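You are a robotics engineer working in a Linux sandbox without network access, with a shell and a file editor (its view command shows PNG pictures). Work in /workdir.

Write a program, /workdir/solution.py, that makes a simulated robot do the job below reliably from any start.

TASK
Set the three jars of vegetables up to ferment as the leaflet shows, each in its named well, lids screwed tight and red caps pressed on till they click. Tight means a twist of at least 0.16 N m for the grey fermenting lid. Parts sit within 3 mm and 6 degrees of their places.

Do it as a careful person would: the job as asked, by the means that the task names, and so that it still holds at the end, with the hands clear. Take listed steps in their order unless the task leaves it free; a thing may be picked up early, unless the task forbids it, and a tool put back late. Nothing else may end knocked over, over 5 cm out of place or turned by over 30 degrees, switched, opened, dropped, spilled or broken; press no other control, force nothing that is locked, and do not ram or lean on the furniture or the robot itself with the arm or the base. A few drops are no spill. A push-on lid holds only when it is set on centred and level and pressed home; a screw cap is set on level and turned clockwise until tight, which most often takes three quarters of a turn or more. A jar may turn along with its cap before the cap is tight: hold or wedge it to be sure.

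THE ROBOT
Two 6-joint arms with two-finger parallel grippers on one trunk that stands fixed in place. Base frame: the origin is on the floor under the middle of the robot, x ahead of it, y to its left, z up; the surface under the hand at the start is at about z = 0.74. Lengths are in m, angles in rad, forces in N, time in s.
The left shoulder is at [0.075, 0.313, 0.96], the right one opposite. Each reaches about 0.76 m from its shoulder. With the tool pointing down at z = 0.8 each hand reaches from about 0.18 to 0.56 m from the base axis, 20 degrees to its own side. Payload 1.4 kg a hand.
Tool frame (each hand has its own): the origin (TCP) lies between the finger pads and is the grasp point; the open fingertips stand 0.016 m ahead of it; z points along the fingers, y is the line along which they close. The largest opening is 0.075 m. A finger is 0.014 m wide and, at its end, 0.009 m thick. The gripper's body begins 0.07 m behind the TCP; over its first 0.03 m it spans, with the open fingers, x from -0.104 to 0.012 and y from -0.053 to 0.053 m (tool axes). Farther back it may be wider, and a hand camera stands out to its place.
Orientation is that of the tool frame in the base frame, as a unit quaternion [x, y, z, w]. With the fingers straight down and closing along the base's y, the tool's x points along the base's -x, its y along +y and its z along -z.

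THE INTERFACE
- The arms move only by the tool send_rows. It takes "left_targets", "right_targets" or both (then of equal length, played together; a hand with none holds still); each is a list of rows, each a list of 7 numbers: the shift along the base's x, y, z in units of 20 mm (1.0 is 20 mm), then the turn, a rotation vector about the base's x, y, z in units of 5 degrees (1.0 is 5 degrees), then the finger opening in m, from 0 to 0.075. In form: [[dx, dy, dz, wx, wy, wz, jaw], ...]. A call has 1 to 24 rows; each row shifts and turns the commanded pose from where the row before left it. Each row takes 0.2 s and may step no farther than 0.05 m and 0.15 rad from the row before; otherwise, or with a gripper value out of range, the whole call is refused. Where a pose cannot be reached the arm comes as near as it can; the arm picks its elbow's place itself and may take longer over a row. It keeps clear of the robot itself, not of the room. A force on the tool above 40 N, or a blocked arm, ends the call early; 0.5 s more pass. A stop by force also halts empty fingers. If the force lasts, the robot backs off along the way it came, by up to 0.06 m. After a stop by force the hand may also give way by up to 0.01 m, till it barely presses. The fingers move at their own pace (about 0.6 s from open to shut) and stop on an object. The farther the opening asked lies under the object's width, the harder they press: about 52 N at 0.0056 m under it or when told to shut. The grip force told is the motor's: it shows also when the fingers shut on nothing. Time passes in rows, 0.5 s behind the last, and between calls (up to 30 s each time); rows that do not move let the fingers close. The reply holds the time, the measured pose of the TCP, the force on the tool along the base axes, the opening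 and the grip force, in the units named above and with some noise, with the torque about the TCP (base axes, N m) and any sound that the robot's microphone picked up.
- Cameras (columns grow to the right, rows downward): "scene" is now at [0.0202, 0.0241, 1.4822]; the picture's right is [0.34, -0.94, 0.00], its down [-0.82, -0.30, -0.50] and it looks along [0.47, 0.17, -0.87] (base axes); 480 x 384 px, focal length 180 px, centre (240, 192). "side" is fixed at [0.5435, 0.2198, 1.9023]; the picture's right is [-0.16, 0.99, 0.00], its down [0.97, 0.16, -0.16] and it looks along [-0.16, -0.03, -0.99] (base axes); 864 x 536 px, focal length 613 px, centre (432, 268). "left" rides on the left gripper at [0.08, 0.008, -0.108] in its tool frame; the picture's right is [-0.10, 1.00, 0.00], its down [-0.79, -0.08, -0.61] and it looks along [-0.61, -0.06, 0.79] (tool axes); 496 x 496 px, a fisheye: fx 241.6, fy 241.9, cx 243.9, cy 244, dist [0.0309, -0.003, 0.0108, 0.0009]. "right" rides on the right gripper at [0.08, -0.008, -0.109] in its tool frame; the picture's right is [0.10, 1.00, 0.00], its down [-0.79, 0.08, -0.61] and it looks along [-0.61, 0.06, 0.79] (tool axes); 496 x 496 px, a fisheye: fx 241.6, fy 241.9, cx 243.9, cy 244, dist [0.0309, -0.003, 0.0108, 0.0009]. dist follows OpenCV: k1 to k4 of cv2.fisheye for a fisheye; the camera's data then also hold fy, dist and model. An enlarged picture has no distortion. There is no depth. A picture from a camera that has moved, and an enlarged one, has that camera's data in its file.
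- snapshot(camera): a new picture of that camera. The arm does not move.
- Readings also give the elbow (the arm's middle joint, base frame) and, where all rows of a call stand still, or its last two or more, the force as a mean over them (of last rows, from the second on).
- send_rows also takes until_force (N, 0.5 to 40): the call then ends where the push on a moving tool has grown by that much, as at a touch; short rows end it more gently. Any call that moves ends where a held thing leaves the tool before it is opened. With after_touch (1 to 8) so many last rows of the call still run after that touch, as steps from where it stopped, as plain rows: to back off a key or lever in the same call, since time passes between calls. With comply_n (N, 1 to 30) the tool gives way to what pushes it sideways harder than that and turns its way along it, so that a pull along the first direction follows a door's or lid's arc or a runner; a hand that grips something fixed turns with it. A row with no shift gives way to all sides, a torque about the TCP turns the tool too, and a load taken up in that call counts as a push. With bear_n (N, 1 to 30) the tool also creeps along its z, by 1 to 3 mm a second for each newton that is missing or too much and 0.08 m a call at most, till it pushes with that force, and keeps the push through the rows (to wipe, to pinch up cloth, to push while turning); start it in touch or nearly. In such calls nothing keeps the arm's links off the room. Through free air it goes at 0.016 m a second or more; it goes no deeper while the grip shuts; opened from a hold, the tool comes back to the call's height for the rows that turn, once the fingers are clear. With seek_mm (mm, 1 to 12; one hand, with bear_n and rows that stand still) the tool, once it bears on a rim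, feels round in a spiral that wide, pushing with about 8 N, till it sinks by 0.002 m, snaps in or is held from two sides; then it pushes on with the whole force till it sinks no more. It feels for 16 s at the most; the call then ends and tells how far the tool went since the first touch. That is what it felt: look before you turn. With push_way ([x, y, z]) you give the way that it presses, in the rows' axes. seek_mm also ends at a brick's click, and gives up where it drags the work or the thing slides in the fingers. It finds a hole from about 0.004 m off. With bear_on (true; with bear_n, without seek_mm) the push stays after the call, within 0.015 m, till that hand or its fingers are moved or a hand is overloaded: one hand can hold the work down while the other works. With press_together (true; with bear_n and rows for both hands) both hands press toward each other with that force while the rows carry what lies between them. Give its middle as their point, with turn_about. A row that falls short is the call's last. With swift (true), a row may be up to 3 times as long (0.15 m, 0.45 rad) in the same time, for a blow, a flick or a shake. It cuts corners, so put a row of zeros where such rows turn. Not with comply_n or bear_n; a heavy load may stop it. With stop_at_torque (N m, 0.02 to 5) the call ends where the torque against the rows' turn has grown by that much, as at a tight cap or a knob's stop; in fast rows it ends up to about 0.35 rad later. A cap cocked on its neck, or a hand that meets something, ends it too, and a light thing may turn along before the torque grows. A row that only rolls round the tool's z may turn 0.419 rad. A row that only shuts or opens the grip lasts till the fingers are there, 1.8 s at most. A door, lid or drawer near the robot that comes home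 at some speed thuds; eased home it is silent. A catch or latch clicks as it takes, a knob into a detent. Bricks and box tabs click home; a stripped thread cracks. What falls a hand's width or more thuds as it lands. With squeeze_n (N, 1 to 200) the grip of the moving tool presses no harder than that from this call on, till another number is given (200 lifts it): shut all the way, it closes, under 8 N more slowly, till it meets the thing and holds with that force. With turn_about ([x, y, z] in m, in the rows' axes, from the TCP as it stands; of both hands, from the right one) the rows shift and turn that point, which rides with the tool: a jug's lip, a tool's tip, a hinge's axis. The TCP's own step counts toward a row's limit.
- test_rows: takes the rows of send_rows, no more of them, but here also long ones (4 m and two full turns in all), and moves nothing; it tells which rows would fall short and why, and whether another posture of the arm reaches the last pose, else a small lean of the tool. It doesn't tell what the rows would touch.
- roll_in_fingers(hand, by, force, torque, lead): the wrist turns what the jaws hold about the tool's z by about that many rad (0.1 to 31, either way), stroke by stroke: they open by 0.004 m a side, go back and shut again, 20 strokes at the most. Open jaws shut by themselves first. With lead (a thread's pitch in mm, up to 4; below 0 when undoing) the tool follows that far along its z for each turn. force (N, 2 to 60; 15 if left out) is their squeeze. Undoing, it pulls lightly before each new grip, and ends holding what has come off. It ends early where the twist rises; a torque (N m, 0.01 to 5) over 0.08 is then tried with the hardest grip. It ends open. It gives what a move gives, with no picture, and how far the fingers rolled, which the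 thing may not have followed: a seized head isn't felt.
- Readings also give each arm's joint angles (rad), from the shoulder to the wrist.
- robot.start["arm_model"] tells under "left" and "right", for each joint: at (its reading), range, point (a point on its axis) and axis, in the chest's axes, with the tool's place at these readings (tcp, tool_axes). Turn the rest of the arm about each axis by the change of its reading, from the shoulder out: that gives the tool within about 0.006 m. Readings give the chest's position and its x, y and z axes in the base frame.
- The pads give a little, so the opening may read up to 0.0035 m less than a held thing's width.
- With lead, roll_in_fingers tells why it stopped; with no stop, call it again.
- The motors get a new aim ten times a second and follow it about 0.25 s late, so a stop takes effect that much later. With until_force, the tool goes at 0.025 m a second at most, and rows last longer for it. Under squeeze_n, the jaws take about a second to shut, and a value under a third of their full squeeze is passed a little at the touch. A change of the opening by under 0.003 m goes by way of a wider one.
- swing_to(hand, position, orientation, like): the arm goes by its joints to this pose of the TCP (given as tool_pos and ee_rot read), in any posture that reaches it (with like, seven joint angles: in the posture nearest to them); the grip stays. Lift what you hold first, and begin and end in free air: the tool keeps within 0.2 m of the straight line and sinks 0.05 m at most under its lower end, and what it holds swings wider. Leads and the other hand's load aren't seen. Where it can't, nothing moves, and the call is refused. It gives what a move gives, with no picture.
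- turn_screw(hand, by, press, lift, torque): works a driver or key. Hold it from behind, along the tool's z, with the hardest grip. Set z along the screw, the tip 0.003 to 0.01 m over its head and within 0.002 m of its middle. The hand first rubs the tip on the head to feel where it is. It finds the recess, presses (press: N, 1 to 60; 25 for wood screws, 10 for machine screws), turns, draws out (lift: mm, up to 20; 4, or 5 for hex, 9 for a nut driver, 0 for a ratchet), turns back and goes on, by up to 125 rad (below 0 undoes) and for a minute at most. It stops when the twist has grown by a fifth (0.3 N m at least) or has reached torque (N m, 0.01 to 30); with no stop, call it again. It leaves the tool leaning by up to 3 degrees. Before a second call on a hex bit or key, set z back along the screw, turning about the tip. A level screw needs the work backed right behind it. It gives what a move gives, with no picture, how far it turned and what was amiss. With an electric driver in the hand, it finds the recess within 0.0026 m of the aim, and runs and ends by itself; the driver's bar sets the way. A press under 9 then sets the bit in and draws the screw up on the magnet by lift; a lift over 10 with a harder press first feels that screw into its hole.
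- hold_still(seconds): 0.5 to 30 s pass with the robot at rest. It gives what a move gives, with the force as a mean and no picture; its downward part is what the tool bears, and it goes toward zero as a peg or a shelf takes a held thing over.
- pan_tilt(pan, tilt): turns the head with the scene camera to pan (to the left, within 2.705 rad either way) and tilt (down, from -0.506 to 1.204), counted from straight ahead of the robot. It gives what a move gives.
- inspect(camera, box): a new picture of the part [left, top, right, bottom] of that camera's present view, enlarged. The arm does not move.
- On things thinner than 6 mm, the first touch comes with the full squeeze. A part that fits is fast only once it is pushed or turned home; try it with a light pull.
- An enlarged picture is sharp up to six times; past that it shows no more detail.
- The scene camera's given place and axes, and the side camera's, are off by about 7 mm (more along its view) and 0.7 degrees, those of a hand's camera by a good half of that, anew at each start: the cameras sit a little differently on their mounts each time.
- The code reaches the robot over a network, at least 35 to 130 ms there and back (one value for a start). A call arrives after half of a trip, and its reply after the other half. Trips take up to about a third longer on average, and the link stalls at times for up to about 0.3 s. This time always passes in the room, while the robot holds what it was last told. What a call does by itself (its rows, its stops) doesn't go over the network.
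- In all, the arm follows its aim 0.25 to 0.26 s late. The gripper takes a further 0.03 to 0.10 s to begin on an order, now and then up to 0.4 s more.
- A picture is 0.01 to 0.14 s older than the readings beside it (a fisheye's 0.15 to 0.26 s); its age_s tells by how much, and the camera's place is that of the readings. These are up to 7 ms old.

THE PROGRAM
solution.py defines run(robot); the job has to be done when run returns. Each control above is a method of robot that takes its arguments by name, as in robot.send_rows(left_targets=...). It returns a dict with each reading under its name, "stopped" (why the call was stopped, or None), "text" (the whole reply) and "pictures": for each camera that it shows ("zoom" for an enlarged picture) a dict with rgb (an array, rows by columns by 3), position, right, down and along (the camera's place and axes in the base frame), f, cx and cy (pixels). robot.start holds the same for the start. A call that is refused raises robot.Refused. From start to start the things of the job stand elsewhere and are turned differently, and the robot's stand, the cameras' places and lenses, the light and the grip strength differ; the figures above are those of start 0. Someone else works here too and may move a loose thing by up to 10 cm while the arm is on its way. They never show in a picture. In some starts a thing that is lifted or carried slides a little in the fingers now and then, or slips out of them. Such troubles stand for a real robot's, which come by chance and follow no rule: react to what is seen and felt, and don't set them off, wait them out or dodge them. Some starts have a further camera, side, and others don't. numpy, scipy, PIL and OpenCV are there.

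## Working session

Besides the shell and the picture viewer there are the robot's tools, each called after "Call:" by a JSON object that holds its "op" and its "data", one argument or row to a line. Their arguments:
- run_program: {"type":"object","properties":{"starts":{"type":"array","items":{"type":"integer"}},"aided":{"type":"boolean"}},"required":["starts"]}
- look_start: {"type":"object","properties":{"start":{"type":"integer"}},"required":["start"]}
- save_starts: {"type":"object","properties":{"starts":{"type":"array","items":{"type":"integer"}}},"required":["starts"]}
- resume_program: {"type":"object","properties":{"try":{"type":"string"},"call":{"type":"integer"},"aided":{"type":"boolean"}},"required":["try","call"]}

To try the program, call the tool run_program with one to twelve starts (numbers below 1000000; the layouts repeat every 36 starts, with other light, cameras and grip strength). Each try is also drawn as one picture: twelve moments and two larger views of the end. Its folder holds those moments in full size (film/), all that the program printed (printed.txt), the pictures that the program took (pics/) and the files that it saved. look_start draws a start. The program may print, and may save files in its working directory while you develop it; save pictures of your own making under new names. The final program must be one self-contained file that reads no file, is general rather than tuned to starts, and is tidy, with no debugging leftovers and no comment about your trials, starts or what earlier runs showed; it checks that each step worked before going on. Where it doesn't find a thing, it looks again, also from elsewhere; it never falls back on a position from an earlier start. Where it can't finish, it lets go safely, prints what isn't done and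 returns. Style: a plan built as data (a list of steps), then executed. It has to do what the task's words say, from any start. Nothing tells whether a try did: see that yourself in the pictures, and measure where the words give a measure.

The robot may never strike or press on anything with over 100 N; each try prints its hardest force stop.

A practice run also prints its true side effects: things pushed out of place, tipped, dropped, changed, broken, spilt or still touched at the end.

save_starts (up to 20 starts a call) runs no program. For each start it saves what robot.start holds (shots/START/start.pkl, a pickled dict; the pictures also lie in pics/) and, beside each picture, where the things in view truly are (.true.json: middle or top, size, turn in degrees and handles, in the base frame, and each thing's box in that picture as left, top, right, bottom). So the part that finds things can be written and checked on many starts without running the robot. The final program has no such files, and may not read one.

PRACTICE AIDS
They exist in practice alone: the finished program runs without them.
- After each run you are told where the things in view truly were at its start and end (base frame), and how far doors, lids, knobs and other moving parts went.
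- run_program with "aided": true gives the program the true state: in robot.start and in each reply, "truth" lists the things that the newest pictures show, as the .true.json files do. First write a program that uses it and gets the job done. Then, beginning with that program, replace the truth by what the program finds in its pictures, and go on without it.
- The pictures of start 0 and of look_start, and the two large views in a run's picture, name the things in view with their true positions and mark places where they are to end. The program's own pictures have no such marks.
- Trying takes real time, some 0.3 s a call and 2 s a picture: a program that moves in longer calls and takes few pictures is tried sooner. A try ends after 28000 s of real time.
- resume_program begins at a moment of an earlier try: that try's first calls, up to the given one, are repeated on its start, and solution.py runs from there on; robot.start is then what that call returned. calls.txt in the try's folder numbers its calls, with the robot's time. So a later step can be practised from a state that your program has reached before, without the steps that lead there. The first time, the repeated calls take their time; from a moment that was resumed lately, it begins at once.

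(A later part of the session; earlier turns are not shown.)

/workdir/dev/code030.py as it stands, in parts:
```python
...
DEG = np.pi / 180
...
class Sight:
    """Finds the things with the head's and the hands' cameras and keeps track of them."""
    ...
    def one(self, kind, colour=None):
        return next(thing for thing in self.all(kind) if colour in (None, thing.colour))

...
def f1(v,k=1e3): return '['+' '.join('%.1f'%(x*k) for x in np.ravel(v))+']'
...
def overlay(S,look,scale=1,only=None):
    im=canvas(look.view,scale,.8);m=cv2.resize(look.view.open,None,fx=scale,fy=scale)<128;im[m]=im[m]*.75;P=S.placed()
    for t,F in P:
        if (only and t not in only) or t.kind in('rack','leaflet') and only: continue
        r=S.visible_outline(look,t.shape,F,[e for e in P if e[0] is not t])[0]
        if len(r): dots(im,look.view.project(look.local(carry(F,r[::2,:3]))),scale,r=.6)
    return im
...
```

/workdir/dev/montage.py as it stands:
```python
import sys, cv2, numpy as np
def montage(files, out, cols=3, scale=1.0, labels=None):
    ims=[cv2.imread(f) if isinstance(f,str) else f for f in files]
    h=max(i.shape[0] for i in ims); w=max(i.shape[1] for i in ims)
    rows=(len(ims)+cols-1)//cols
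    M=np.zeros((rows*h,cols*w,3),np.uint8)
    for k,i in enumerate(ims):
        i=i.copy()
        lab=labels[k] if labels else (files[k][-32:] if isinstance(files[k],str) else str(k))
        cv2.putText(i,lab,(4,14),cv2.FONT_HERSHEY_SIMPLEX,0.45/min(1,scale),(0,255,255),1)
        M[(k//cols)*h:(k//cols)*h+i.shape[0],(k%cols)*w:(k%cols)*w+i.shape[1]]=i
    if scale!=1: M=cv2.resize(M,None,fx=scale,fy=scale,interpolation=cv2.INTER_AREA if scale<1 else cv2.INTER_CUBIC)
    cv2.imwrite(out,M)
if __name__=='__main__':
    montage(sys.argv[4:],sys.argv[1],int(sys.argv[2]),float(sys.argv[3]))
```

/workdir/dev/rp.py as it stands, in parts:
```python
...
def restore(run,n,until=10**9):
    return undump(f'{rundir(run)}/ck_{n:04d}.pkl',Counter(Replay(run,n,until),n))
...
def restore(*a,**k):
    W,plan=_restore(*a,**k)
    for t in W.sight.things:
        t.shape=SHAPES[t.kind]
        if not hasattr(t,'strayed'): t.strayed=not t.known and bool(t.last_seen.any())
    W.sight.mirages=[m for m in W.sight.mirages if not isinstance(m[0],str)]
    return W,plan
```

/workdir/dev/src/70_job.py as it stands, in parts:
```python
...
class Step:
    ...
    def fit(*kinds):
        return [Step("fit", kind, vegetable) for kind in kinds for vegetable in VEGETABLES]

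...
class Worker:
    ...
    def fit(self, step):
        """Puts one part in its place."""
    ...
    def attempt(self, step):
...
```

Call:
{"op": "run_program", "data": {
  "starts": [18,19,20,21,22,23,24,25]
}}

```text
start 18: the program ran to its end; ended at 1059 s after 638 calls; force stops 0; side effects: none; picture: runs/031_start18/film.png
truly, at the start (base frame, m): fermenting jar stand middle [0.395, 0.208, 0.754], turned 86.0 degrees; kraut jar middle [0.366, 0.558, 0.792], turned 19.0 degrees; stoneware weight middle [0.412, 0.687, 0.755], turned -63.0 degrees; clear airlock middle [0.613, -0.12, 0.774], turned 5.0 degrees; yellow airlock float middle [0.371, -0.171, 0.755], turned 159.0 degrees; beet jar middle [0.528, 0.322, 0.792], turned -136.0 degrees; stoneware weight middle [0.388, 0.432, 0.755], turned -119.0 degrees; clear airlock middle [0.443, -0.093, 0.774], turned 170.0 degrees; yellow airlock float middle [0.292, -0.036, 0.755], turned -117.0 degrees; carrot jar middle [0.532, 0.419, 0.792], turned 27.0 degrees; stoneware weight middle [0.521, 0.596, 0.755], turned -115.0 degrees; clear airlock middle [0.423, 0.008, 0.774], turned -24.0 degrees; yellow airlock float middle [0.434, -0.199, 0.755], turned -108.0 degrees; grey fermenting lid middle [0.301, 0.434, 0.754], turned -82.0 degrees; red airlock cap middle [0.502, -0.279, 0.746], turned 171.0 degrees; grey fermenting lid middle [0.534, 0.218, 0.754], turned -78.0 degrees
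truly, at the end (base frame, m): fermenting jar stand middle [0.395, 0.208, 0.754], turned 86.0 degrees; kraut jar middle [0.387, 0.11, 0.802], turned -75.0 degrees; stoneware weight middle [0.386, 0.111, 0.837], turned -169.0 degrees; clear airlock middle [0.4, 0.307, 0.889], turned 81.0 degrees; yellow airlock float middle [0.396, 0.211, 0.895], turned -160.0 degrees; beet jar middle [0.396, 0.21, 0.802], turned 174.0 degrees; clear airlock middle [0.396, 0.21, 0.889], turned -160.0 degrees; yellow airlock float middle [0.387, 0.109, 0.895], turned -92.0 degrees; carrot jar middle [0.401, 0.308, 0.802], turned -43.0 degrees; stoneware weight middle [0.4, 0.309, 0.837], turned 160.0 degrees; clear airlock middle [0.387, 0.11, 0.889], turned -15.0 degrees; yellow airlock float middle [0.4, 0.308, 0.895], turned -46.0 degrees; grey fermenting lid middle [0.396, 0.21, 0.856], turned -167.0 degrees; red airlock cap middle [0.396, 0.21, 0.92], turned -109.0 degrees; grey fermenting lid middle [0.401, 0.308, 0.856], turned -154.0 degrees; red airlock cap middle [0.387, 0.11, 0.92], turned -33.0 degrees
undone 0

start 19: the program ran to its end; ended at 944 s after 609 calls; force stops 0; side effects: none; picture: runs/031_start19/film.png
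truly, at the start (base frame, m): fermenting jar stand middle [0.349, 0.26, 0.754], turned -84.0 degrees; kraut jar middle [0.52, 0.509, 0.792], turned 72.0 degrees; stoneware weight middle [0.375, 0.587, 0.755], turned -23.0 degrees; clear airlock middle [0.33, -0.185, 0.774], turned 84.0 degrees; yellow airlock float middle [0.371, -0.102, 0.755], turned 37.0 degrees; beet jar middle [0.498, 0.646, 0.792], turned -60.0 degrees; stoneware weight middle [0.345, 0.513, 0.755], turned 164.0 degrees; clear airlock middle [0.571, -0.24, 0.774], turned 172.0 degrees; yellow airlock float middle [0.288, -0.115, 0.755], turned -151.0 degrees; carrot jar middle [0.67, 0.568, 0.792], turned -104.0 degrees; stoneware weight middle [0.262, 0.603, 0.755], turned 34.0 degrees; clear airlock middle [0.421, -0.12, 0.774], turned 177.0 degrees; yellow airlock float middle [0.317, -0.232, 0.755], turned -3.0 degrees; grey fermenting lid middle [0.479, 0.349, 0.754], turned 99.0 degrees; red airlock cap middle [0.342, -0.035, 0.746], turned 24.0 degrees; grey fermenting lid middle [0.46, 0.138, 0.754], turned -98.0 degrees
truly, at the end (base frame, m): fermenting jar stand middle [0.349, 0.26, 0.754], turned -84.0 degrees; kraut jar middle [0.338, 0.359, 0.802], turned 20.0 degrees; stoneware weight middle [0.348, 0.26, 0.837], turned -128.0 degrees; clear airlock middle [0.348, 0.261, 0.889], turned 136.0 degrees; yellow airlock float middle [0.339, 0.359, 0.895], turned 101.0 degrees; beet jar middle [0.348, 0.261, 0.802], turned -162.0 degrees; stoneware weight middle [0.358, 0.159, 0.837], turned 77.0 degrees; clear airlock middle [0.358, 0.159, 0.889], turned -137.0 degrees; yellow airlock float middle [0.349, 0.261, 0.895], turned -98.0 degrees; carrot jar middle [0.358, 0.159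, 0.802], turned -155.0 degrees; stoneware weight middle [0.337, 0.359, 0.837], turned -57.0 degrees; clear airlock middle [0.338, 0.359, 0.889], turned -122.0 degrees; yellow airlock float middle [0.358, 0.159, 0.895], turned 35.0 degrees; grey fermenting lid middle [0.348, 0.261, 0.856], turned 20.0 degrees; red airlock cap middle [0.338, 0.359, 0.92], turned 79.0 degrees; grey fermenting lid middle [0.358, 0.159, 0.856], turned -172.0 degrees
undone 1

start 20: the program ran to its end; ended at 1010 s after 691 calls; force stops 0; side effects: none; picture: runs/031_start20/film.png
truly, at the start (base frame, m): fermenting jar stand middle [0.389, 0.278, 0.754], turned -91.0 degrees; kraut jar middle [0.448, 0.72, 0.792], turned 97.0 degrees; stoneware weight middle [0.286, 0.509, 0.755], turned -5.0 degrees; clear airlock middle [0.612, -0.026, 0.774], turned -35.0 degrees; yellow airlock float middle [0.282, -0.186, 0.755], turned -18.0 degrees; beet jar middle [0.434, 0.599, 0.792], turned -13.0 degrees; stoneware weight middle [0.496, 0.496, 0.755], turned 164.0 degrees; clear airlock middle [0.344, -0.198, 0.774], turned -123.0 degrees; yellow airlock float middle [0.274, -0.13, 0.755], turned 102.0 degrees; carrot jar middle [0.365, 0.497, 0.792], turned -53.0 degrees; stoneware weight middle [0.326, 0.64, 0.755], turned -21.0 degrees; clear airlock middle [0.461, -0.152, 0.774], turned 169.0 degrees; yellow airlock float middle [0.271, 0.23, 0.755], turned -28.0 degrees; grey fermenting lid middle [0.513, 0.341, 0.754], turned -24.0 degrees; red airlock cap middle [0.513, 0.257, 0.746], turned 33.0 degrees; grey fermenting lid middle [0.492, 0.151, 0.754], turned 3.0 degrees
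truly, at the end (base frame, m): fermenting jar stand middle [0.39, 0.279, 0.754], turned -92.0 degrees; kraut jar middle [0.292, 0.754, 0.792], turned 122.0 degrees; stoneware weight middle [0.286, 0.509, 0.755], turned -5.0 degrees; clear airlock middle [0.612, -0.026, 0.774], turned -35.0 degrees; yellow airlock float middle [0.386, 0.18, 0.895], turned 23.0 degrees; beet jar middle [0.392, 0.28, 0.802], turned -80.0 degrees; stoneware weight middle [0.386, 0.182, 0.837], turned 94.0 degrees; clear airlock middle [0.392, 0.28, 0.889], turned -70.0 degrees; yellow airlock float middle [0.393, 0.279, 0.895], turned 158.0 degrees; carrot jar middle [0.387, 0.18, 0.802], turned -132.0 degrees; clear airlock middle [0.386, 0.18, 0.889], turned -166.0 degrees; yellow airlock float middle [0.271, 0.23, 0.755], turned -28.0 degrees; grey fermenting lid middle [0.387, 0.18, 0.856], turned -69.0 degrees; red airlock cap middle [0.513, 0.257, 0.746], turned 33.0 degrees; grey fermenting lid middle [0.492, 0.151, 0.754], turned 3.0 degrees; red airlock cap middle [0.386, 0.18, 0.92], turned -35.0 degrees
undone 6

start 21: the program ran to its end; ended at 954 s after 595 calls; force stops 0; side effects: none; picture: runs/031_start21/film.png
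truly, at the start (base frame, m): fermenting jar stand middle [0.442, 0.263, 0.754], turned -90.0 degrees; kraut jar middle [0.455, 0.489, 0.792], turned 110.0 degrees; stoneware weight middle [0.365, 0.467, 0.755], turned 14.0 degrees; clear airlock middle [0.507, -0.095, 0.774], turned 134.0 degrees; yellow airlock float middle [0.345, 0.262, 0.755], turned -44.0 degrees; beet jar middle [0.493, 0.609, 0.792], turned -41.0 degrees; stoneware weight middle [0.417, 0.765, 0.755], turned 171.0 degrees; clear airlock middle [0.524, 0.071, 0.774], turned 14.0 degrees; yellow airlock float middle [0.567, 0.291, 0.755], turned 25.0 degrees; carrot jar middle [0.725, 0.607, 0.792], turned -159.0 degrees; stoneware weight middle [0.577, 0.429, 0.755], turned -85.0 degrees; clear airlock middle [0.498, -0.257, 0.774], turned 82.0 degrees; yellow airlock float middle [0.399, -0.046, 0.755], turned 137.0 degrees; grey fermenting lid middle [0.391, 0.592, 0.754], turned -142.0 degrees; red airlock cap middle [0.346, 0.053, 0.746], turned -162.0 degrees; grey fermenting lid middle [0.444, 0.036, 0.754], turned -10.0 degrees
truly, at the end (base frame, m): fermenting jar stand middle [0.442, 0.263, 0.754], turned -90.0 degrees; kraut jar middle [0.444, 0.363, 0.802], turned 63.0 degrees; stoneware weight middle [0.444, 0.363, 0.837], turned -37.0 degrees; clear airlock middle [0.443, 0.264, 0.889], turned 170.0 degrees; yellow airlock float middle [0.444, 0.164, 0.895], turned -62.0 degrees; beet jar middle [0.443, 0.264, 0.802], turned -113.0 degrees; stoneware weight middle [0.443, 0.166, 0.837], turned 68.0 degrees; clear airlock middle [0.444, 0.363, 0.889], turned 49.0 degrees; yellow airlock float middle [0.444, 0.264, 0.895], turned 35.0 degrees; carrot jar middle [0.443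, 0.164, 0.802], turned 125.0 degrees; stoneware weight middle [0.442, 0.265, 0.837], turned -114.0 degrees; clear airlock middle [0.443, 0.164, 0.889], turned 131.0 degrees; yellow airlock float middle [0.444, 0.364, 0.895], turned -161.0 degrees; grey fermenting lid middle [0.444, 0.363, 0.856], turned 154.0 degrees; red airlock cap middle [0.444, 0.363, 0.92], turned -111.0 degrees; grey fermenting lid middle [0.443, 0.264, 0.856], turned -51.0 degrees
undone 0

start 22: the program ran to its end; ended at 1044 s after 657 calls; force stops 0; side effects: none; picture: runs/031_start22/film.png
truly, at the start (base frame, m): fermenting jar stand middle [0.369, 0.174, 0.754], turned 85.0 degrees; kraut jar middle [0.472, 0.453, 0.792], turned 85.0 degrees; stoneware weight middle [0.393, 0.596, 0.755], turned 25.0 degrees; clear airlock middle [0.659, -0.134, 0.757], turned -83.0 degrees; yellow airlock float middle [0.513, -0.3, 0.755], turned -106.0 degrees; beet jar middle [0.523, 0.35, 0.792], turned -93.0 degrees; stoneware weight middle [0.362, 0.444, 0.755], turned -108.0 degrees; clear airlock middle [0.372, -0.364, 0.774], turned 21.0 degrees; yellow airlock float middle [0.724, -0.216, 0.755], turned -76.0 degrees; carrot jar middle [0.519, 0.574, 0.792], turned -20.0 degrees; stoneware weight middle [0.574, 0.47, 0.755], turned 154.0 degrees; clear airlock middle [0.765, -0.154, 0.757], turned -123.0 degrees; yellow airlock float middle [0.583, 0.036, 0.755], turned -172.0 degrees; grey fermenting lid middle [0.523, 0.239, 0.754], turned 2.0 degrees; red airlock cap middle [0.436, -0.171, 0.746], turned -79.0 degrees; grey fermenting lid middle [0.495, 0.143, 0.754], turned -60.0 degrees
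truly, at the end (base frame, m): fermenting jar stand middle [0.369, 0.174, 0.754], turned 85.0 degrees; kraut jar middle [0.362, 0.076, 0.802], turned -41.0 degrees; stoneware weight middle [0.369, 0.177, 0.837], turned -62.0 degrees; clear airlock middle [0.371, 0.176, 0.889], turned -70.0 degrees; yellow airlock float middle [0.362, 0.076, 0.895], turned -54.0 degrees; beet jar middle [0.371, 0.176, 0.802], turned -152.0 degrees; stoneware weight middle [0.361, 0.077, 0.837], turned 159.0 degrees; clear airlock middle [0.362, 0.076, 0.889], turned 85.0 degrees; yellow airlock float middle [0.724, -0.216, 0.755], turned -76.0 degrees; carrot jar middle [0.377, 0.274, 0.802], turned -87.0 degrees; stoneware weight middle [0.376, 0.274, 0.837], turned 107.0 degrees; clear airlock middle [0.765, -0.154, 0.757], turned -123.0 degrees; yellow airlock float middle [0.371, 0.176, 0.895], turned -166.0 degrees; grey fermenting lid middle [0.371, 0.176, 0.856], turned -59.0 degrees; red airlock cap middle [0.436, -0.171, 0.746], turned -79.0 degrees; grey fermenting lid middle [0.377, 0.274, 0.856], turned -47.0 degrees
undone 3

start 23: the program ran to its end; ended at 958 s after 580 calls; force stops 0; side effects: none; picture: runs/031_start23/film.png
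truly, at the start (base frame, m): fermenting jar stand middle [0.33, 0.284, 0.754], turned -85.0 degrees; kraut jar middle [0.372, 0.722, 0.792], turned 113.0 degrees; stoneware weight middle [0.337, 0.525, 0.755], turned 137.0 degrees; clear airlock middle [0.449, 0.053, 0.774], turned 96.0 degrees; yellow airlock float middle [0.484, -0.261, 0.755], turned -28.0 degrees; beet jar middle [0.537, 0.482, 0.792], turned 8.0 degrees; stoneware weight middle [0.536, 0.598, 0.755], turned -112.0 degrees; clear airlock middle [0.365, 0.091, 0.774], turned 84.0 degrees; yellow airlock float middle [0.64, 0.012, 0.755], turned 113.0 degrees; carrot jar middle [0.452, 0.603, 0.792], turned 112.0 degrees; stoneware weight middle [0.327, 0.631, 0.755], turned -90.0 degrees; clear airlock middle [0.419, -0.186, 0.774], turned -11.0 degrees; yellow airlock float middle [0.468, -0.037, 0.755], turned -16.0 degrees; grey fermenting lid middle [0.445, 0.507, 0.754], turned 83.0 degrees; red airlock cap middle [0.407, -0.014, 0.746], turned -92.0 degrees; grey fermenting lid middle [0.483, 0.294, 0.754], turned 127.0 degrees
truly, at the end (base frame, m): fermenting jar stand middle [0.33, 0.284, 0.754], turned -85.0 degrees; kraut jar middle [0.323, 0.385, 0.802], turned 52.0 degrees; stoneware weight middle [0.329, 0.282, 0.837], turned 68.0 degrees; clear airlock middle [0.329, 0.282, 0.889], turned 124.0 degrees; yellow airlock float middle [0.33, 0.282, 0.895], turned 48.0 degrees; beet jar middle [0.329, 0.282, 0.802], turned -43.0 degrees; stoneware weight middle [0.336, 0.186, 0.837], turned 168.0 degrees; clear airlock middle [0.322, 0.385, 0.889], turned 116.0 degrees; yellow airlock float middle [0.339, 0.186, 0.895], turned 144.0 degrees; carrot jar middle [0.338, 0.185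, 0.802], turned 29.0 degrees; stoneware weight middle [0.322, 0.386, 0.837], turned -148.0 degrees; clear airlock middle [0.338, 0.185, 0.889], turned 20.0 degrees; yellow airlock float middle [0.323, 0.385, 0.895], turned 37.0 degrees; grey fermenting lid middle [0.323, 0.385, 0.856], turned 49.0 degrees; red airlock cap middle [0.322, 0.385, 0.92], turned -34.0 degrees; grey fermenting lid middle [0.338, 0.185, 0.856], turned 95.0 degrees
undone 0

start 24: the program ran to its end; ended at 1030 s after 604 calls; force stops 0; side effects: none; picture: runs/031_start24/film.png
truly, at the start (base frame, m): fermenting jar stand middle [0.415, 0.081, 0.754], turned -99.0 degrees; kraut jar middle [0.441, 0.462, 0.792], turned -90.0 degrees; stoneware weight middle [0.52, 0.363, 0.755], turned -108.0 degrees; clear airlock middle [0.696, -0.158, 0.774], turned 143.0 degrees; yellow airlock float middle [0.483, -0.271, 0.755], turned -103.0 degrees; beet jar middle [0.428, 0.33, 0.792], turned 18.0 degrees; stoneware weight middle [0.336, 0.377, 0.755], turned 76.0 degrees; clear airlock middle [0.509, -0.154, 0.774], turned 130.0 degrees; yellow airlock float middle [0.643, -0.152, 0.755], turned 26.0 degrees; carrot jar middle [0.647, 0.446, 0.792], turned -26.0 degrees; stoneware weight middle [0.417, 0.544, 0.755], turned -29.0 degrees; clear airlock middle [0.56, -0.383, 0.774], turned -5.0 degrees; yellow airlock float middle [0.671, -0.251, 0.755], turned 44.0 degrees; grey fermenting lid middle [0.572, 0.271, 0.754], turned 21.0 degrees; red airlock cap middle [0.441, -0.334, 0.746], turned -152.0 degrees; grey fermenting lid middle [0.574, 0.172, 0.754], turned 78.0 degrees
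truly, at the end (base frame, m): fermenting jar stand middle [0.415, 0.081, 0.754], turned -99.0 degrees; kraut jar middle [0.432, 0.182, 0.802], turned -157.0 degrees; stoneware weight middle [0.416, 0.083, 0.837], turned -174.0 degrees; clear airlock middle [0.401, -0.016, 0.889], turned 171.0 degrees; yellow airlock float middle [0.416, 0.081, 0.895], turned -58.0 degrees; beet jar middle [0.417, 0.083, 0.802], turned -45.0 degrees; stoneware weight middle [0.433, 0.182, 0.837], turned 15.0 degrees; clear airlock middle [0.417, 0.083, 0.889], turned 161.0 degrees; yellow airlock float middle [0.432, 0.182, 0.895], turned 89.0 degrees; carrot jar middle [0.402, -0.016, 0.802], turned -135.0 degrees; stoneware weight middle [0.401, -0.014, 0.837], turned -157.0 degrees; clear airlock middle [0.432, 0.182, 0.889], turned 62.0 degrees; yellow airlock float middle [0.402, -0.017, 0.895], turned 78.0 degrees; grey fermenting lid middle [0.432, 0.182, 0.856], turned -20.0 degrees; red airlock cap middle [0.417, 0.083, 0.92], turned -100.0 degrees; grey fermenting lid middle [0.417, 0.083, 0.856], turned 50.0 degrees
undone 0

start 25: the program ran to its end; ended at 913 s after 587 calls; force stops 0; side effects: none; picture: runs/031_start25/film.png
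truly, at the start (base frame, m): fermenting jar stand middle [0.343, 0.306, 0.754], turned -92.0 degrees; kraut jar middle [0.483, 0.794, 0.792], turned 114.0 degrees; stoneware weight middle [0.358, 0.51, 0.755], turned -157.0 degrees; clear airlock middle [0.467, 0.042, 0.774], turned 70.0 degrees; yellow airlock float middle [0.679, 0.04, 0.755], turned 140.0 degrees; beet jar middle [0.342, 0.703, 0.792], turned 166.0 degrees; stoneware weight middle [0.574, 0.732, 0.755], turned 132.0 degrees; clear airlock middle [0.669, -0.02, 0.774], turned -85.0 degrees; yellow airlock float middle [0.295, -0.114, 0.755], turned -7.0 degrees; carrot jar middle [0.571, 0.619, 0.792], turned -89.0 degrees; stoneware weight middle [0.374, 0.58, 0.755], turned 104.0 degrees; clear airlock middle [0.351, -0.056, 0.774], turned -80.0 degrees; yellow airlock float middle [0.42, -0.152, 0.755], turned 98.0 degrees; grey fermenting lid middle [0.467, 0.44, 0.754], turned -179.0 degrees; red airlock cap middle [0.325, 0.07, 0.746], turned -2.0 degrees; grey fermenting lid middle [0.533, 0.349, 0.754], turned -93.0 degrees
truly, at the end (base frame, m): fermenting jar stand middle [0.343, 0.306, 0.754], turned -92.0 degrees; kraut jar middle [0.348, 0.406, 0.802], turned 65.0 degrees; stoneware weight middle [0.341, 0.306, 0.837], turned 143.0 degrees; clear airlock middle [0.343, 0.307, 0.889], turned 105.0 degrees; yellow airlock float middle [0.733, 0.025, 0.755], turned 140.0 degrees; beet jar middle [0.343, 0.307, 0.802], turned 86.0 degrees; stoneware weight middle [0.339, 0.209, 0.837], turned 49.0 degrees; clear airlock middle [0.339, 0.208, 0.889], turned -63.0 degrees; yellow airlock float middle [0.348, 0.406, 0.895], turned 73.0 degrees; carrot jar middle [0.34, 0.208,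 0.802], turned -166.0 degrees; stoneware weight middle [0.347, 0.406, 0.837], turned 55.0 degrees; clear airlock middle [0.348, 0.406, 0.889], turned -8.0 degrees; yellow airlock float middle [0.343, 0.306, 0.895], turned 151.0 degrees; grey fermenting lid middle [0.34, 0.208, 0.856], turned 87.0 degrees; red airlock cap middle [0.348, 0.406, 0.92], turned 60.0 degrees; grey fermenting lid middle [0.348, 0.406, 0.856], turned -104.0 degrees
undone 2
```

```bash
cd /workdir/dev; cp ../solution.py code031.py; python sm.py 031 | sed -E "s/'(fit|fetch):[0-9]+',? ?//g" | cut -c1-170
```

```text
== 031_start18
      TEXT 591 stopped in row 1 (left hand): the held thing left the tool; the commanded pose is now the measured one
   cap carrot  try 0 call 559 | Hindered('the left arm was stopped: stopped in row 1 (left hand): the held thing left the tool; the commanded pose is now the measured one
      LOSE cap [315.6 -41.1 769.7]
   END kraut jar est[-1.4 1.6 0.9]
   UNDONE [] calls 638 cpu 118 wall 1088
== 031_start19
   cap carrot  try 0 call 535 | Trouble('no cap is within reach') at []
   cap carrot  try 1 call 545 | Trouble('no cap is within reach') at []
   cap carrot  try 2 call 553 | Trouble('no cap is within reach') at []
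   cap carrot  try 3 call 561 | Trouble('no cap is within reach') at []
   cap carrot  try 4 call 569 | Trouble('no cap is within reach') at []
   cap carrot  try 5 call 577 | Trouble('no cap is within reach') at []
   cap carrot  try 6 call 585 | Trouble('no cap is within reach') at []
   cap carrot  try 7 call 593 | Trouble('no cap is within reach') at []
   END beet jar est[-0.8 1.9 0.5]
   UNDONE ['cap for the carrot'] calls 609 cpu 119 wall 1019
== 031_start20
   jar kraut  try 0 call 13 | Trouble('the jar does not go onto the well') at ['lower_in:2090']
   jar kraut  try 1 call 54 | Trouble('the jar does not go onto the well') at ['lower_in:2090']
   jar kraut  try 2 call 84 | Trouble('the jar does not go onto the well') at ['lower_in:2090']
   jar kraut  try 3 call 134 | Trouble('the jar does not go onto the well') at ['lower_in:2090']
   jar kraut  try 4 call 160 | Trouble('the jar does not go onto the well') at ['lower_in:2090']
   jar kraut  try 5 call 215 | Trouble('the jar does not go onto the well') at ['lower_in:2090']
   jar kraut  try 6 call 250 | Trouble('the jar does not go onto the well') at ['lower_in:2090']
   jar kraut  try 7 call 300 | Trouble('the jar does not go onto the well') at ['lower_in:2090']
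   airlock beet  try 0 call 534 | Moved('the airlock has shifted') at ['pick:1960', 'check_loose:1911']
      LOSE jar [292.5 723.1 792.7]
      LOSE weight [284.6 477.9 754.6]
   END beet jar est[1.9 1.7 0.8] | lid est[1.5 -0.2 -8.5] | cap est[1.2 0.8 -5.2]
   END carrot cap est[0.7 1.6 -3.7]
   UNDONE ['jar for the kraut', 'weight for the kraut', 'lid for the kraut', 'airlock for the kraut', 'float for the kraut', 'cap for the kraut'] calls 691 cpu 124 wall 1
== 031_start21
      LOSE jar [456.9 490.9 792.5]
   jar kraut  try 0 call 13 | Moved('the jar is not where it was') at ['pick:1960', 'check_loose:1905']
   END carrot jar est[2.2 1.7 0.8]
   UNDONE [] calls 595 cpu 116 wall 1050
== 031_start22
      SURVEY missing ['airlock', 'airlock']
      LOSE jar [473.3 451.7 792.5]
   jar kraut  try 0 call 60 | Moved('the jar is not where it was') at ['pick:1960', 'check_loose:1905']
   airlock carrot  try 0 call 453 | Trouble('no airlock is within reach') at []
   airlock carrot  try 1 call 463 | Trouble('no airlock is within reach') at []
   airlock carrot  try 2 call 471 | Trouble('no airlock is within reach') at []
   airlock carrot  try 3 call 479 | Trouble('no airlock is within reach') at []
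   airlock carrot  try 4 call 487 | Trouble('no airlock is within reach') at []
   airlock carrot  try 5 call 495 | Trouble('no airlock is within reach') at []
   airlock carrot  try 6 call 503 | Trouble('no airlock is within reach') at []
   airlock carrot  try 7 call 511 | Trouble('no airlock is within reach') at []
   END kraut jar est[2.3 1.7 1.0]
   END beet jar est[2.2 2.2 0.7]
   UNDONE ['airlock for the carrot', 'float for the carrot', 'cap for the carrot'] calls 657 cpu 165 wall 1121
== 031_start23
   END kraut jar est[1.9 1.7 0.7]
   UNDONE [] calls 580 cpu 98 wall 1034
== 031_start24
   END kraut jar est[1.2 2.3 0.8]
   END beet jar est[1.8 2.1 0.8]
   END carrot jar est[1.8 1.5 0.8]
   UNDONE [] calls 604 cpu 108 wall 1068
== 031_start25
   float carrot  try 0 call 463 | Moved('the float has shifted') at ['pick:1960', 'check_loose:1911']
   float carrot  try 1 call 469 | Trouble('no float is within reach') at []
   float carrot  try 2 call 480 | Trouble('no float is within reach') at []
   float carrot  try 3 call 488 | Trouble('no float is within reach') at []
   float carrot  try 4 call 496 | Trouble('no float is within reach') at []
   float carrot  try 5 call 504 | Trouble('no float is within reach') at []
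   float carrot  try 6 call 512 | Trouble('no float is within reach') at []
   float carrot  try 7 call 520 | Trouble('no float is within reach') at []
   UNDONE ['float for the carrot', 'cap for the carrot'] calls 587 cpu 113 wall 996
```

```bash
cd /workdir/runs/031_start20; sed -n 1,75p log.txt | cut -c1-175
```

```text
STEP look round  try 0 call 0 cpu 1 wall 0
  drv 1 l n16 at[100.2 620.3 1019.2] miss[0.2 0.3 -0.8] F[0.8 -0.8 -0.2] Tz -0.04 w 74.8  
  drv 3 r n27 at[101.2 -621.8 1020.6] miss[1.2 -1.8 0.6] F[0.1 -0.6 0.1] Tz -0.01 w 74.7  
  look 7  
  FOUND leaflet [590.5 255.3 872.5] lean 0 [0.0 0.0 1.0] share 0.77 None
  FOUND stand [380.7 257.5 754.0] lean 0 [0.0 -0.0 1.0] share 0.62 None
  FOUND rack [518.5 -63.2 748.5] lean 0 [0.0 0.0 1.0] share 0.90 None
  look 13 sta:0.49 rac:0.98[3.6 -0.8 -5.6] 
  look 13 lea:0.91 sta:0.58 wel:MISS wel:MISS wel:MISS 
  look 13  
  look 13 lea:0.93 rac:0.96[3.3 -0.7 -5.1] 
  look 13 lea:0.67 sta:0.86 rac:0.76 wel:MISS 
  look 13  
  FOUND jar [439.1 663.1 792.5] lean 0 [0.0 -0.0 1.0] share 0.70 None
  FOUND jar [427.2 552.3 792.5] lean 0 [-0.0 0.0 1.0] share 0.60 None
  FOUND jar [360.5 456.0 792.5] lean 0 [-0.0 -0.0 1.0] share 0.64 None
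  FOUND cap [446.3 14.6 746.0] lean 0 [0.0 0.0 1.0] share 0.69 None
  FOUND cap [503.7 228.3 746.0] lean 0 [-0.0 -0.0 1.0] share 0.59 None
  FOUND cap [421.3 -90.0 746.0] lean 0 [0.0 0.0 1.0] share 0.59 None
  FOUND float [272.4 -145.6 755.0] lean 0 [-0.0 0.0 1.0] share 1.00 None
  FOUND float [280.0 -200.3 755.0] lean 0 [0.0 0.0 1.0] share 1.00 None
  FOUND float [270.1 204.1 755.0] lean 0 [-0.0 -0.0 1.0] share 0.95 None
  FOUND weight [483.4 452.9 754.7] lean 0 [-0.0 0.0 1.0] share 0.65 None
  FOUND weight [283.9 469.2 754.6] lean 0 [-0.0 0.0 1.0] share 0.61 None
  FOUND weight [322.5 592.6 754.6] lean 0 [-0.0 0.0 1.0] share 0.55 None
  FOUND lid [328.3 -18.8 753.9] lean 0 [0.0 -0.0 1.0] share 0.88 None
  FOUND lid [482.7 126.2 753.9] lean 0 [0.0 -0.0 1.0] share 0.78 None
  FOUND lid [502.8 307.4 753.8] lean 0 [-0.0 0.0 1.0] share 0.66 None
  FOUND airlock [454.2 -167.8 774.0] lean 0 [0.0 0.0 1.0] share 0.75 None
  FOUND airlock [599.3 -45.9 774.0] lean 0 [-0.0 0.0 1.0] share 0.68 None
  FOUND airlock [340.3 -213.0 773.9] lean 0 [-0.0 0.0 1.0] share 0.72 None
  SURVEY missing []
STEP make room  try 0 call 13 cpu 10 wall 35
STEP jar for the kraut  try 0 call 13 cpu 15 wall 50
PICK jar left at[437.3 662.9 792.5] cost 0.03 tilt 20 short 0 place False
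  drv 14 l n17 at[408.3 633.3 980.5] miss[2.5 0.7 1.2] F[-4.8 -2.8 -0.9] Tz -0.04 w 74.8  
  look 16 wei:0.61 wei:0.60[-7.5 -8.5 1.2] jar:0.47 jar:0.61[-2.7 0.2 1.5] jar:0.56[2.4 0.2 -7.0] 
  drv 17 l n8 at[434.7 662.1 876.3] miss[-1.2 -1.9 -3.2] F[2.3 2.5 1.2] Tz 0.04 w 74.8  
  look 18 jar:0.62[2.5 11.2 -8.6] jar:0.52[-0.1 9.0 2.4] 
  look 19 jar:none 
  RESTS 20 jar False now 155@0/0.39 | 183@90/0.43 164@0/0.40 true tilt None
  drv 21 l n3 at[437.6 666.7 880.7] miss[-0.3 0.3 1.6] F[0.9 0.6 1.5] Tz 0.01 w 74.8  
  drv 22 l n10 at[436.9 666.4 827.8] miss[-1.1 -0.4 1.7] F[-1.3 0.0 0.7] Tz 0.07 w 74.8  
  look 23 jar:0.53[2.2 1.5 -3.7] 
  drv 24 l n8 at[442.9 668.9 823.9] miss[0.1 0.1 0.1] F[-3.0 -4.6 -0.2] Tz 0.00 w 74.8  
  grip 25 (0.0,) -> 56.2 f 59.9 moved[0.1 -0.1 0.3]
  drv 26 l n5 at[441.4 665.7 844.1] miss[-1.3 -3.3 -5.3] F[0.4 0.5 -3.2] Tz 0.03 w 56.2  
  drv 28 l n29 at[383.1 358.1 976.9] miss[-1.7 -0.3 0.4] F[-2.6 0.1 -3.6] Tz -0.04 w 56.2  
  look 29 sta:0.77[-17.9 1.3 -17.4] wei:0.74[-7.9 -1.3 0.1] lid:0.81[0.7 -9.4 -1.8] wei:0.73 cap:0.99[-0.2 -12.3 -0.9] wei:0.65[-6.0 6.4 -0.6] lid:0.84[1.0 -17.5 -0.2] jar:0.6
  drv 30 l n10 at[375.8 357.9 881.4] miss[-0.3 0.4 0.1] F[0.0 -0.1 -0.8] Tz 0.06 w 56.2  
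  look 31 sta:0.81[-2.3 0.3 -2.0] wei:0.70 lid:0.76 wei:0.86 cap:0.95 wei:0.79 lid:0.73 jar:0.64 jar:0.74[-3.7 0.5 1.8] wel:MISS wel:MISS jar:0.61 
  look 32 wel:none jar:0.69[0.1 -0.1 0.0] 
  drv 33 l n5 at[376.9 357.8 861.4] miss[0.4 -0.3 0.6] F[-0.7 0.7 -1.5] Tz 0.01 w 56.2  
  look 34 wel:0.85[3.9 0.5 1.5] jar:0.64[0.1 -0.0 0.0] 
  drv 35 l n1 at[377.7 360.1 860.5] miss[0.3 0.9 -0.7] F[-2.0 -2.0 -3.1] Tz 0.05 w 56.2  
  drv 36 l n3 at[378.6 359.2 856.6] miss[-1.4 -0.8 6.2] F[-6.8 -2.2 18.0] Tz 0.06 w 56.2 p0  foot 766.9 true []
  drv 37 l n4 at[377.5 359.2 861.4] miss[-0.0 -0.0 0.3] F[3.1 1.9 -2.5] Tz 0.02 w 56.2  
  look 38 wel:none jar:0.66[0.1 -0.0 0.0] 
  drv 39 l n3 at[378.7 360.3 856.7] miss[-1.5 0.6 6.4] F[-7.9 -2.2 20.3] Tz 0.02 w 56.2 p0  foot 767.1 true []
  drv 40 l n4 at[379.5 360.1 860.9] miss[0.0 0.3 -0.2] F[2.6 0.9 -3.0] Tz 0.05 w 56.2  
  look 41 wel:none jar:0.66[0.1 0.0 0.0] 
  drv 42 l n3 at[380.7 359.9 856.6] miss[-1.3 -0.5 6.2] F[-6.9 -1.7 19.6] Tz -0.00 w 56.2 p0  foot 766.9 true []
  drv 43 l n4 at[376.5 359.2 862.1] miss[0.8 0.5 1.0] F[2.9 0.2 -2.5] Tz -0.01 w 56.2  
  look 44 wel:0.87[3.2 1.2 1.6] jar:0.64[0.0 0.0 -0.0] 
  drv 45 l n1 at[374.8 358.1 860.8] miss[-0.8 -0.6 -0.4] F[-2.1 -1.2 -2.4] Tz 0.00 w 56.2  
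  drv 46 l n3 at[375.6 358.9 855.6] miss[-2.4 -0.5 5.2] F[-6.8 -1.9 13.5] Tz -0.01 w 56.2 p0  foot 766.0 true []
  drv 47 l n3 at[377.0 361.4 862.4] miss[-0.0 0.1 1.2] F[3.0 1.0 -2.7] Tz 0.05 w 56.2  
  look 48 wel:none jar:0.64[0.1 0.0 0.0] 
  drv 49 l n4 at[378.6 361.1 855.7] miss[-1.3 -0.7 5.3] F[-7.0 -1.3 16.8] Tz 0.02 w 56.2 p0  foot 766.0 true []
  drv 50 l n5 at[378.9 357.8 861.2] miss[0.7 0.4 0.1] F[0.7 0.8 -2.1] Tz -0.02 w 56.2  
  look 51 wel:none jar:0.65[0.1 0.0 -0.0] 
  drv 52 l n3 at[379.7 357.0 855.7] miss[-1.2 -0.8 5.2] F[-5.6 -0.5 16.8] Tz 0.01 w 56.2 p0  foot 766.0 true []
TROUBLE Trouble('the jar does not go onto the well') at ['fit:2211', 'lower_in:2090']
PRINT jar for the kraut: the jar does not go onto the well
STEP jar for the kraut (recover) try 1 call 52 cpu 27 wall 130
```

```bash
cd /workdir/dev; cat z1.py; cat rp.py | head -60; ls ../runs/031_start20/pics | head -20
```

```text
from rp import *
import sys
out=sys.argv[1];fs=[];lab=[];C={}
for a in sys.argv[4:]:
    r,s,ns=a.split(':');run=f'{r}_start{s}'
    if run not in C: C[run]=picfiles(run)
    for n in ns.split(','):
        ov=n.endswith('o');n=int(n.rstrip('o'));fs.append(rundir(run)+f'/ov/{n:04d}.jpg' if ov else C[run][min(C[run],key=lambda k:abs(k-n))]);lab.append(f'{s}:{n}')
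montage(fs,out,int(sys.argv[2]),float(sys.argv[3]),lab)
"""offline: load sources + harness, replay a run from a checkpoint"""
import glob,os,json,pickle,types
os.environ.setdefault('OMP_NUM_THREADS','1')
for _f in [os.environ['CODE']] if 'CODE' in os.environ else sorted(glob.glob('/workdir/dev/src/*.py'))+['/workdir/dev/harness.py']: exec(compile(open(_f).read(),_f,'exec'))
from montage import montage
WRITE_OV=False
class Refused(Exception): pass
class End(BaseException): pass
def rundir(r): return glob.glob(f'/workdir/runs/{r}')[0] if not r.startswith('/') else r
def replies(run):
    out={};f=open(rundir(run)+'/replies.pkl','rb')
    while True:
        try: n,name,k,d=pickle.load(f)
        except EOFError: return out
        out[n]=name,k,d
def picfiles(run,R=None):
    R=R or replies(run);fs=sorted((f for f in glob.glob(rundir(run)+'/pics/*.png') if '/000_' not in f),key=lambda f:int(f.split('/')[-1].split('_')[0]))
    ns=[n for n in R if R[n][0] in('snapshot','inspect')];assert len(fs)==len(ns),(len(fs),len(ns));return dict(zip(ns,fs))
class Replay:
    Refused=Refused
    def __init__(s,run,n=0,until=10**9): s.run=rundir(run);s.start=pickle.load(open(s.run+'/start.pkl','rb'));s.R=replies(run);s.n=n;s.until=until;s.files=picfiles(run,s.R)
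    def reply(s,n):
        name,k,d=s.R[n];d=dict(d);d['pictures']={c:dict(p,rgb=cv2.imread(s.files[n])[:,:,::-1].copy()) for c,p in d['pictures'].items() if name in('snapshot','inspect')};return d
    def __getattr__(s,name):
        if name.startswith('__'): raise AttributeError(name)
        def f(**k):
            if s.n>=s.until or s.n+1 not in s.R: raise End('end')
            if s.R[s.n+1][0]!=name: raise End(f'diverged at {s.n+1}: {name} vs {s.R[s.n+1][0]}')
            s.n+=1;return s.reply(s.n)
        return f
def checkpoints(run): return sorted(int(f[-8:-4]) for f in glob.glob(rundir(run)+'/ck_*.pkl'))
def restore(run,n,until=10**9):
    return undump(f'{rundir(run)}/ck_{n:04d}.pkl',Counter(Replay(run,n,until),n))
def replay(run,until,frm=None,quiet=False):
    """worker just before call until+1"""
    global LOG
    n=max(c for c in checkpoints(run) if c<=(until-1 if frm is None else frm));W,plan=restore(run,n,until);old=LOG
    if quiet: LOG=open(os.devnull,'w')
    try:
        while step:=W.next_step(plan): W.attempt(step)
    except End as e:
        if str(e)!='end': print(e)
    LOG=old;return W
_restore=restore
def restore(*a,**k):
    W,plan=_restore(*a,**k)
    for t in W.sight.things:
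        t.shape=SHAPES[t.kind]
        if not hasattr(t,'strayed'): t.strayed=not t.known and bool(t.last_seen.any())
    W.sight.mirages=[m for m in W.sight.mirages if not isinstance(m[0],str)]
    return W,plan
000_left.json
000_left.png
000_right.json
000_right.png
000_scene.json
000_scene.png
000_side.json
000_side.png
007_scene.json
007_scene.png
008_zoom.json
008_zoom.png
009_zoom.json
009_zoom.png
010_zoom.json
010_zoom.png
011_zoom.json
011_zoom.png
012_zoom.json
012_zoom.png
```

```bash
cd /workdir/dev; cat > t1.py <<'E'
import rp,sys
from rp import *
run=sys.argv[1];W,plan=restore(run,0,14);S=W.sight;ims=[]
old=Sight.absorb
def ab(s,look,seen,slopes,fit,*a):
    old(s,look,seen,slopes,fit,*a);print('absorb',s.robot.n,len(fit.points),'%.2f'%fit.share,a,'head',f1(s.belief.mean[s.head][:3]),f1(s.belief.mean[s.head][3:],1/DEG),'stand',f1(s.one('stand').middle))
Sight.absorb=ab
oo=Sight.observe
def ob(s,look,things):
    v=oo(s,look,things);ims.append(look);return v
Sight.observe=ob
try: W.attempt(plan[0])
except End: pass
cv2.imwrite('/tmp/t1.png',np.vstack([np.hstack([overlay(S,l,1.2) for l in ims[i:i+3]]) for i in (0,3)]))
E
python t1.py 031_start20 | grep -E "absorb" | head -14
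```

```text
absorb 7 68 0.77 () head [0.0 0.3 1.6] [0.0 -0.0 0.0] stand [0.0 0.0 14.0]
absorb 7 54 0.62 () head [-0.0 0.4 1.3] [0.0 0.0 -0.0] stand [380.7 257.5 754.0]
absorb 7 30 0.90 () head [-0.2 0.4 0.7] [0.1 0.1 -0.1] stand [381.1 256.8 754.0]
absorb 13 16 0.49 (3.0,) head [-0.3 0.5 0.7] [0.1 0.1 -0.1] stand [381.2 256.4 754.0]
absorb 13 64 0.98 (5.0,) head [-0.3 0.6 0.6] [0.1 0.1 -0.1] stand [381.6 256.4 754.0]
absorb 13 61 0.91 (5.0,) head [-0.4 0.5 0.6] [0.1 0.1 -0.1] stand [381.4 255.9 754.0]
absorb 13 129 0.58 (3.0,) head [-0.4 0.9 1.0] [0.2 0.2 -0.2] stand [382.3 256.3 754.0]
absorb 13 57 0.93 (5.0,) head [-0.5 0.8 0.9] [0.2 0.2 -0.2] stand [382.3 256.0 754.0]
absorb 13 83 0.96 (5.0,) head [-0.5 1.0 0.9] [0.2 0.2 -0.2] stand [382.8 255.9 754.0]
absorb 13 150 0.67 (5.0,) head [-0.6 0.9 0.7] [0.2 0.2 -0.2] stand [382.7 255.5 754.0]
absorb 13 48 0.86 (1.0,) head [-0.6 0.6 0.2] [0.2 0.2 -0.3] stand [382.7 254.9 754.0]
absorb 13 34 0.76 (5.0,) head [-0.6 0.6 0.1] [0.2 0.2 -0.3] stand [382.7 254.9 754.0]
absorb 13 216 0.70 () head [-0.5 0.7 0.1] [0.2 0.2 -0.3] stand [382.8 255.1 754.0]
absorb 13 182 0.60 () head [-0.5 0.5 -0.1] [0.2 0.2 -0.2] stand [382.5 255.1 754.0]
```

View /tmp/t1.png

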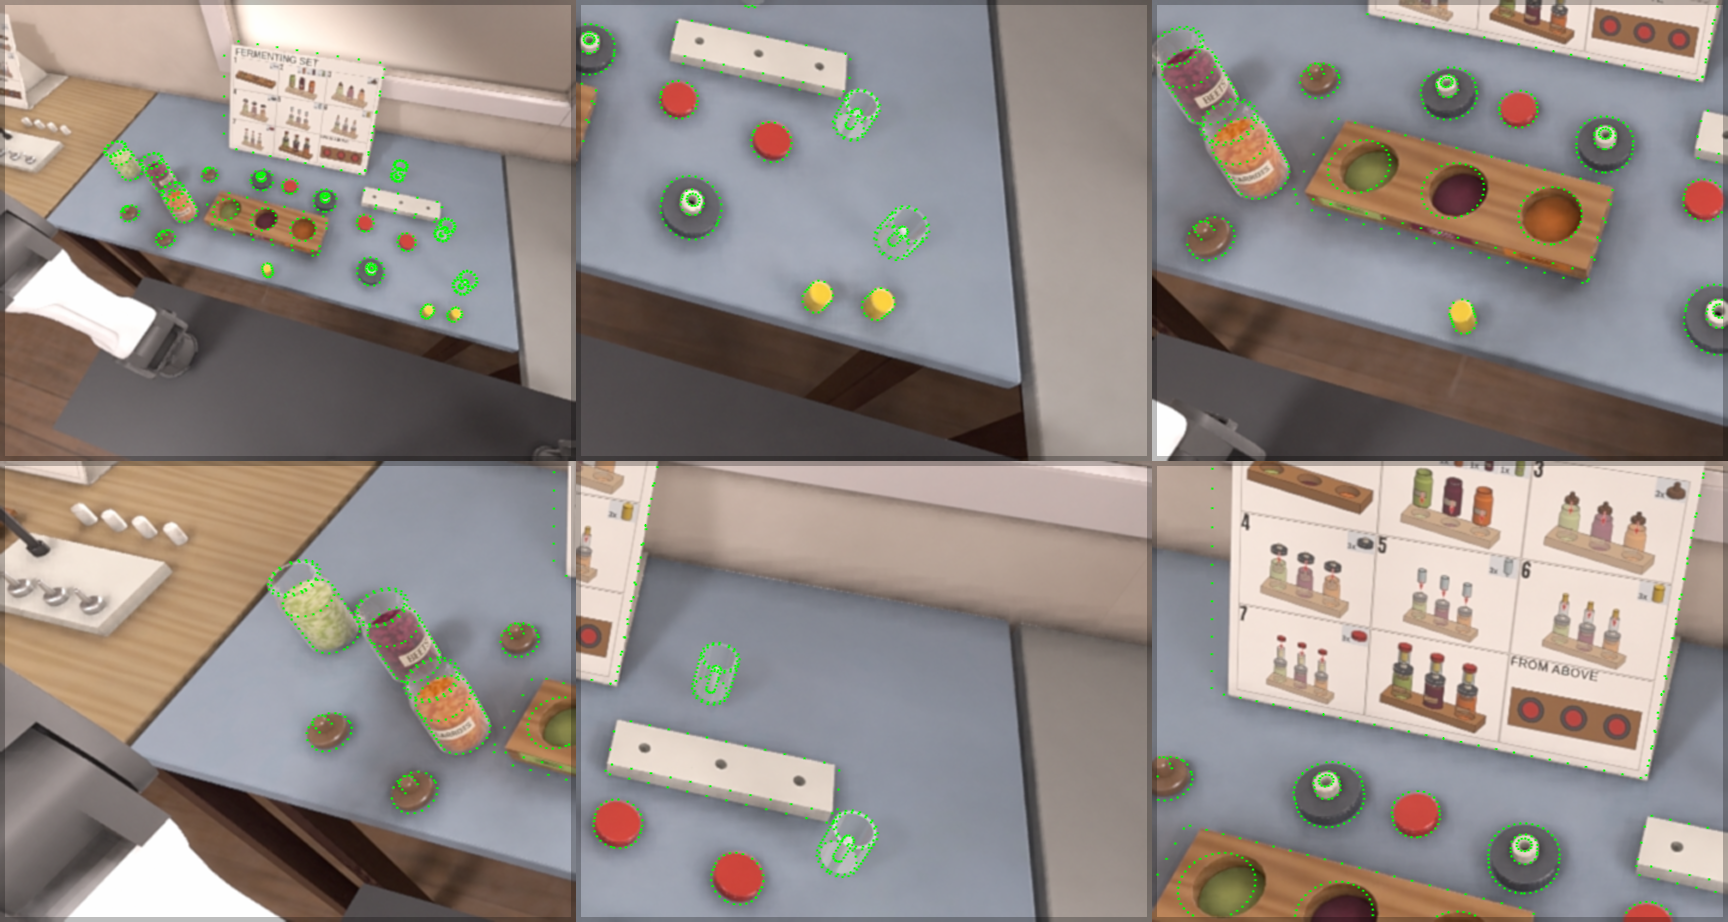

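```bash
cd /workdir; ls runs/031_start20 | grep -v ck_; cat runs/031_start20/printed.txt | cut -c1-200 | head; ls shots 2>/dev/null | tr '\n' ' '; ls runs | sed 's/_start.*//' | uniq -c | tail -14; grep -l truth runs/030_start10/* 2>/dev/null | head -3; ls runs/030_start10/pics | head -12
```

```text
calls.txt
film
film.png
log.txt
ov
pics
printed.txt
replies.pkl
solution.py
start.pkl
undone 6
0 1 10 11 12 13 14 15 16 17 2 3 4 5 6 7 8 9       4 018
      1 019
      2 020
     10 021
     10 022
     10 023
      4 024
      6 025
     10 026
      2 027
      6 028
      4 029
      8 030
      8 031
runs/030_start10/ck_0000.pkl
runs/030_start10/ck_0012.pkl
runs/030_start10/ck_0044.pkl
000_left.json
000_left.png
000_right.json
000_right.png
000_scene.json
000_scene.png
000_side.json
000_side.png
006_scene.json
006_scene.png
007_zoom.json
007_zoom.png
```

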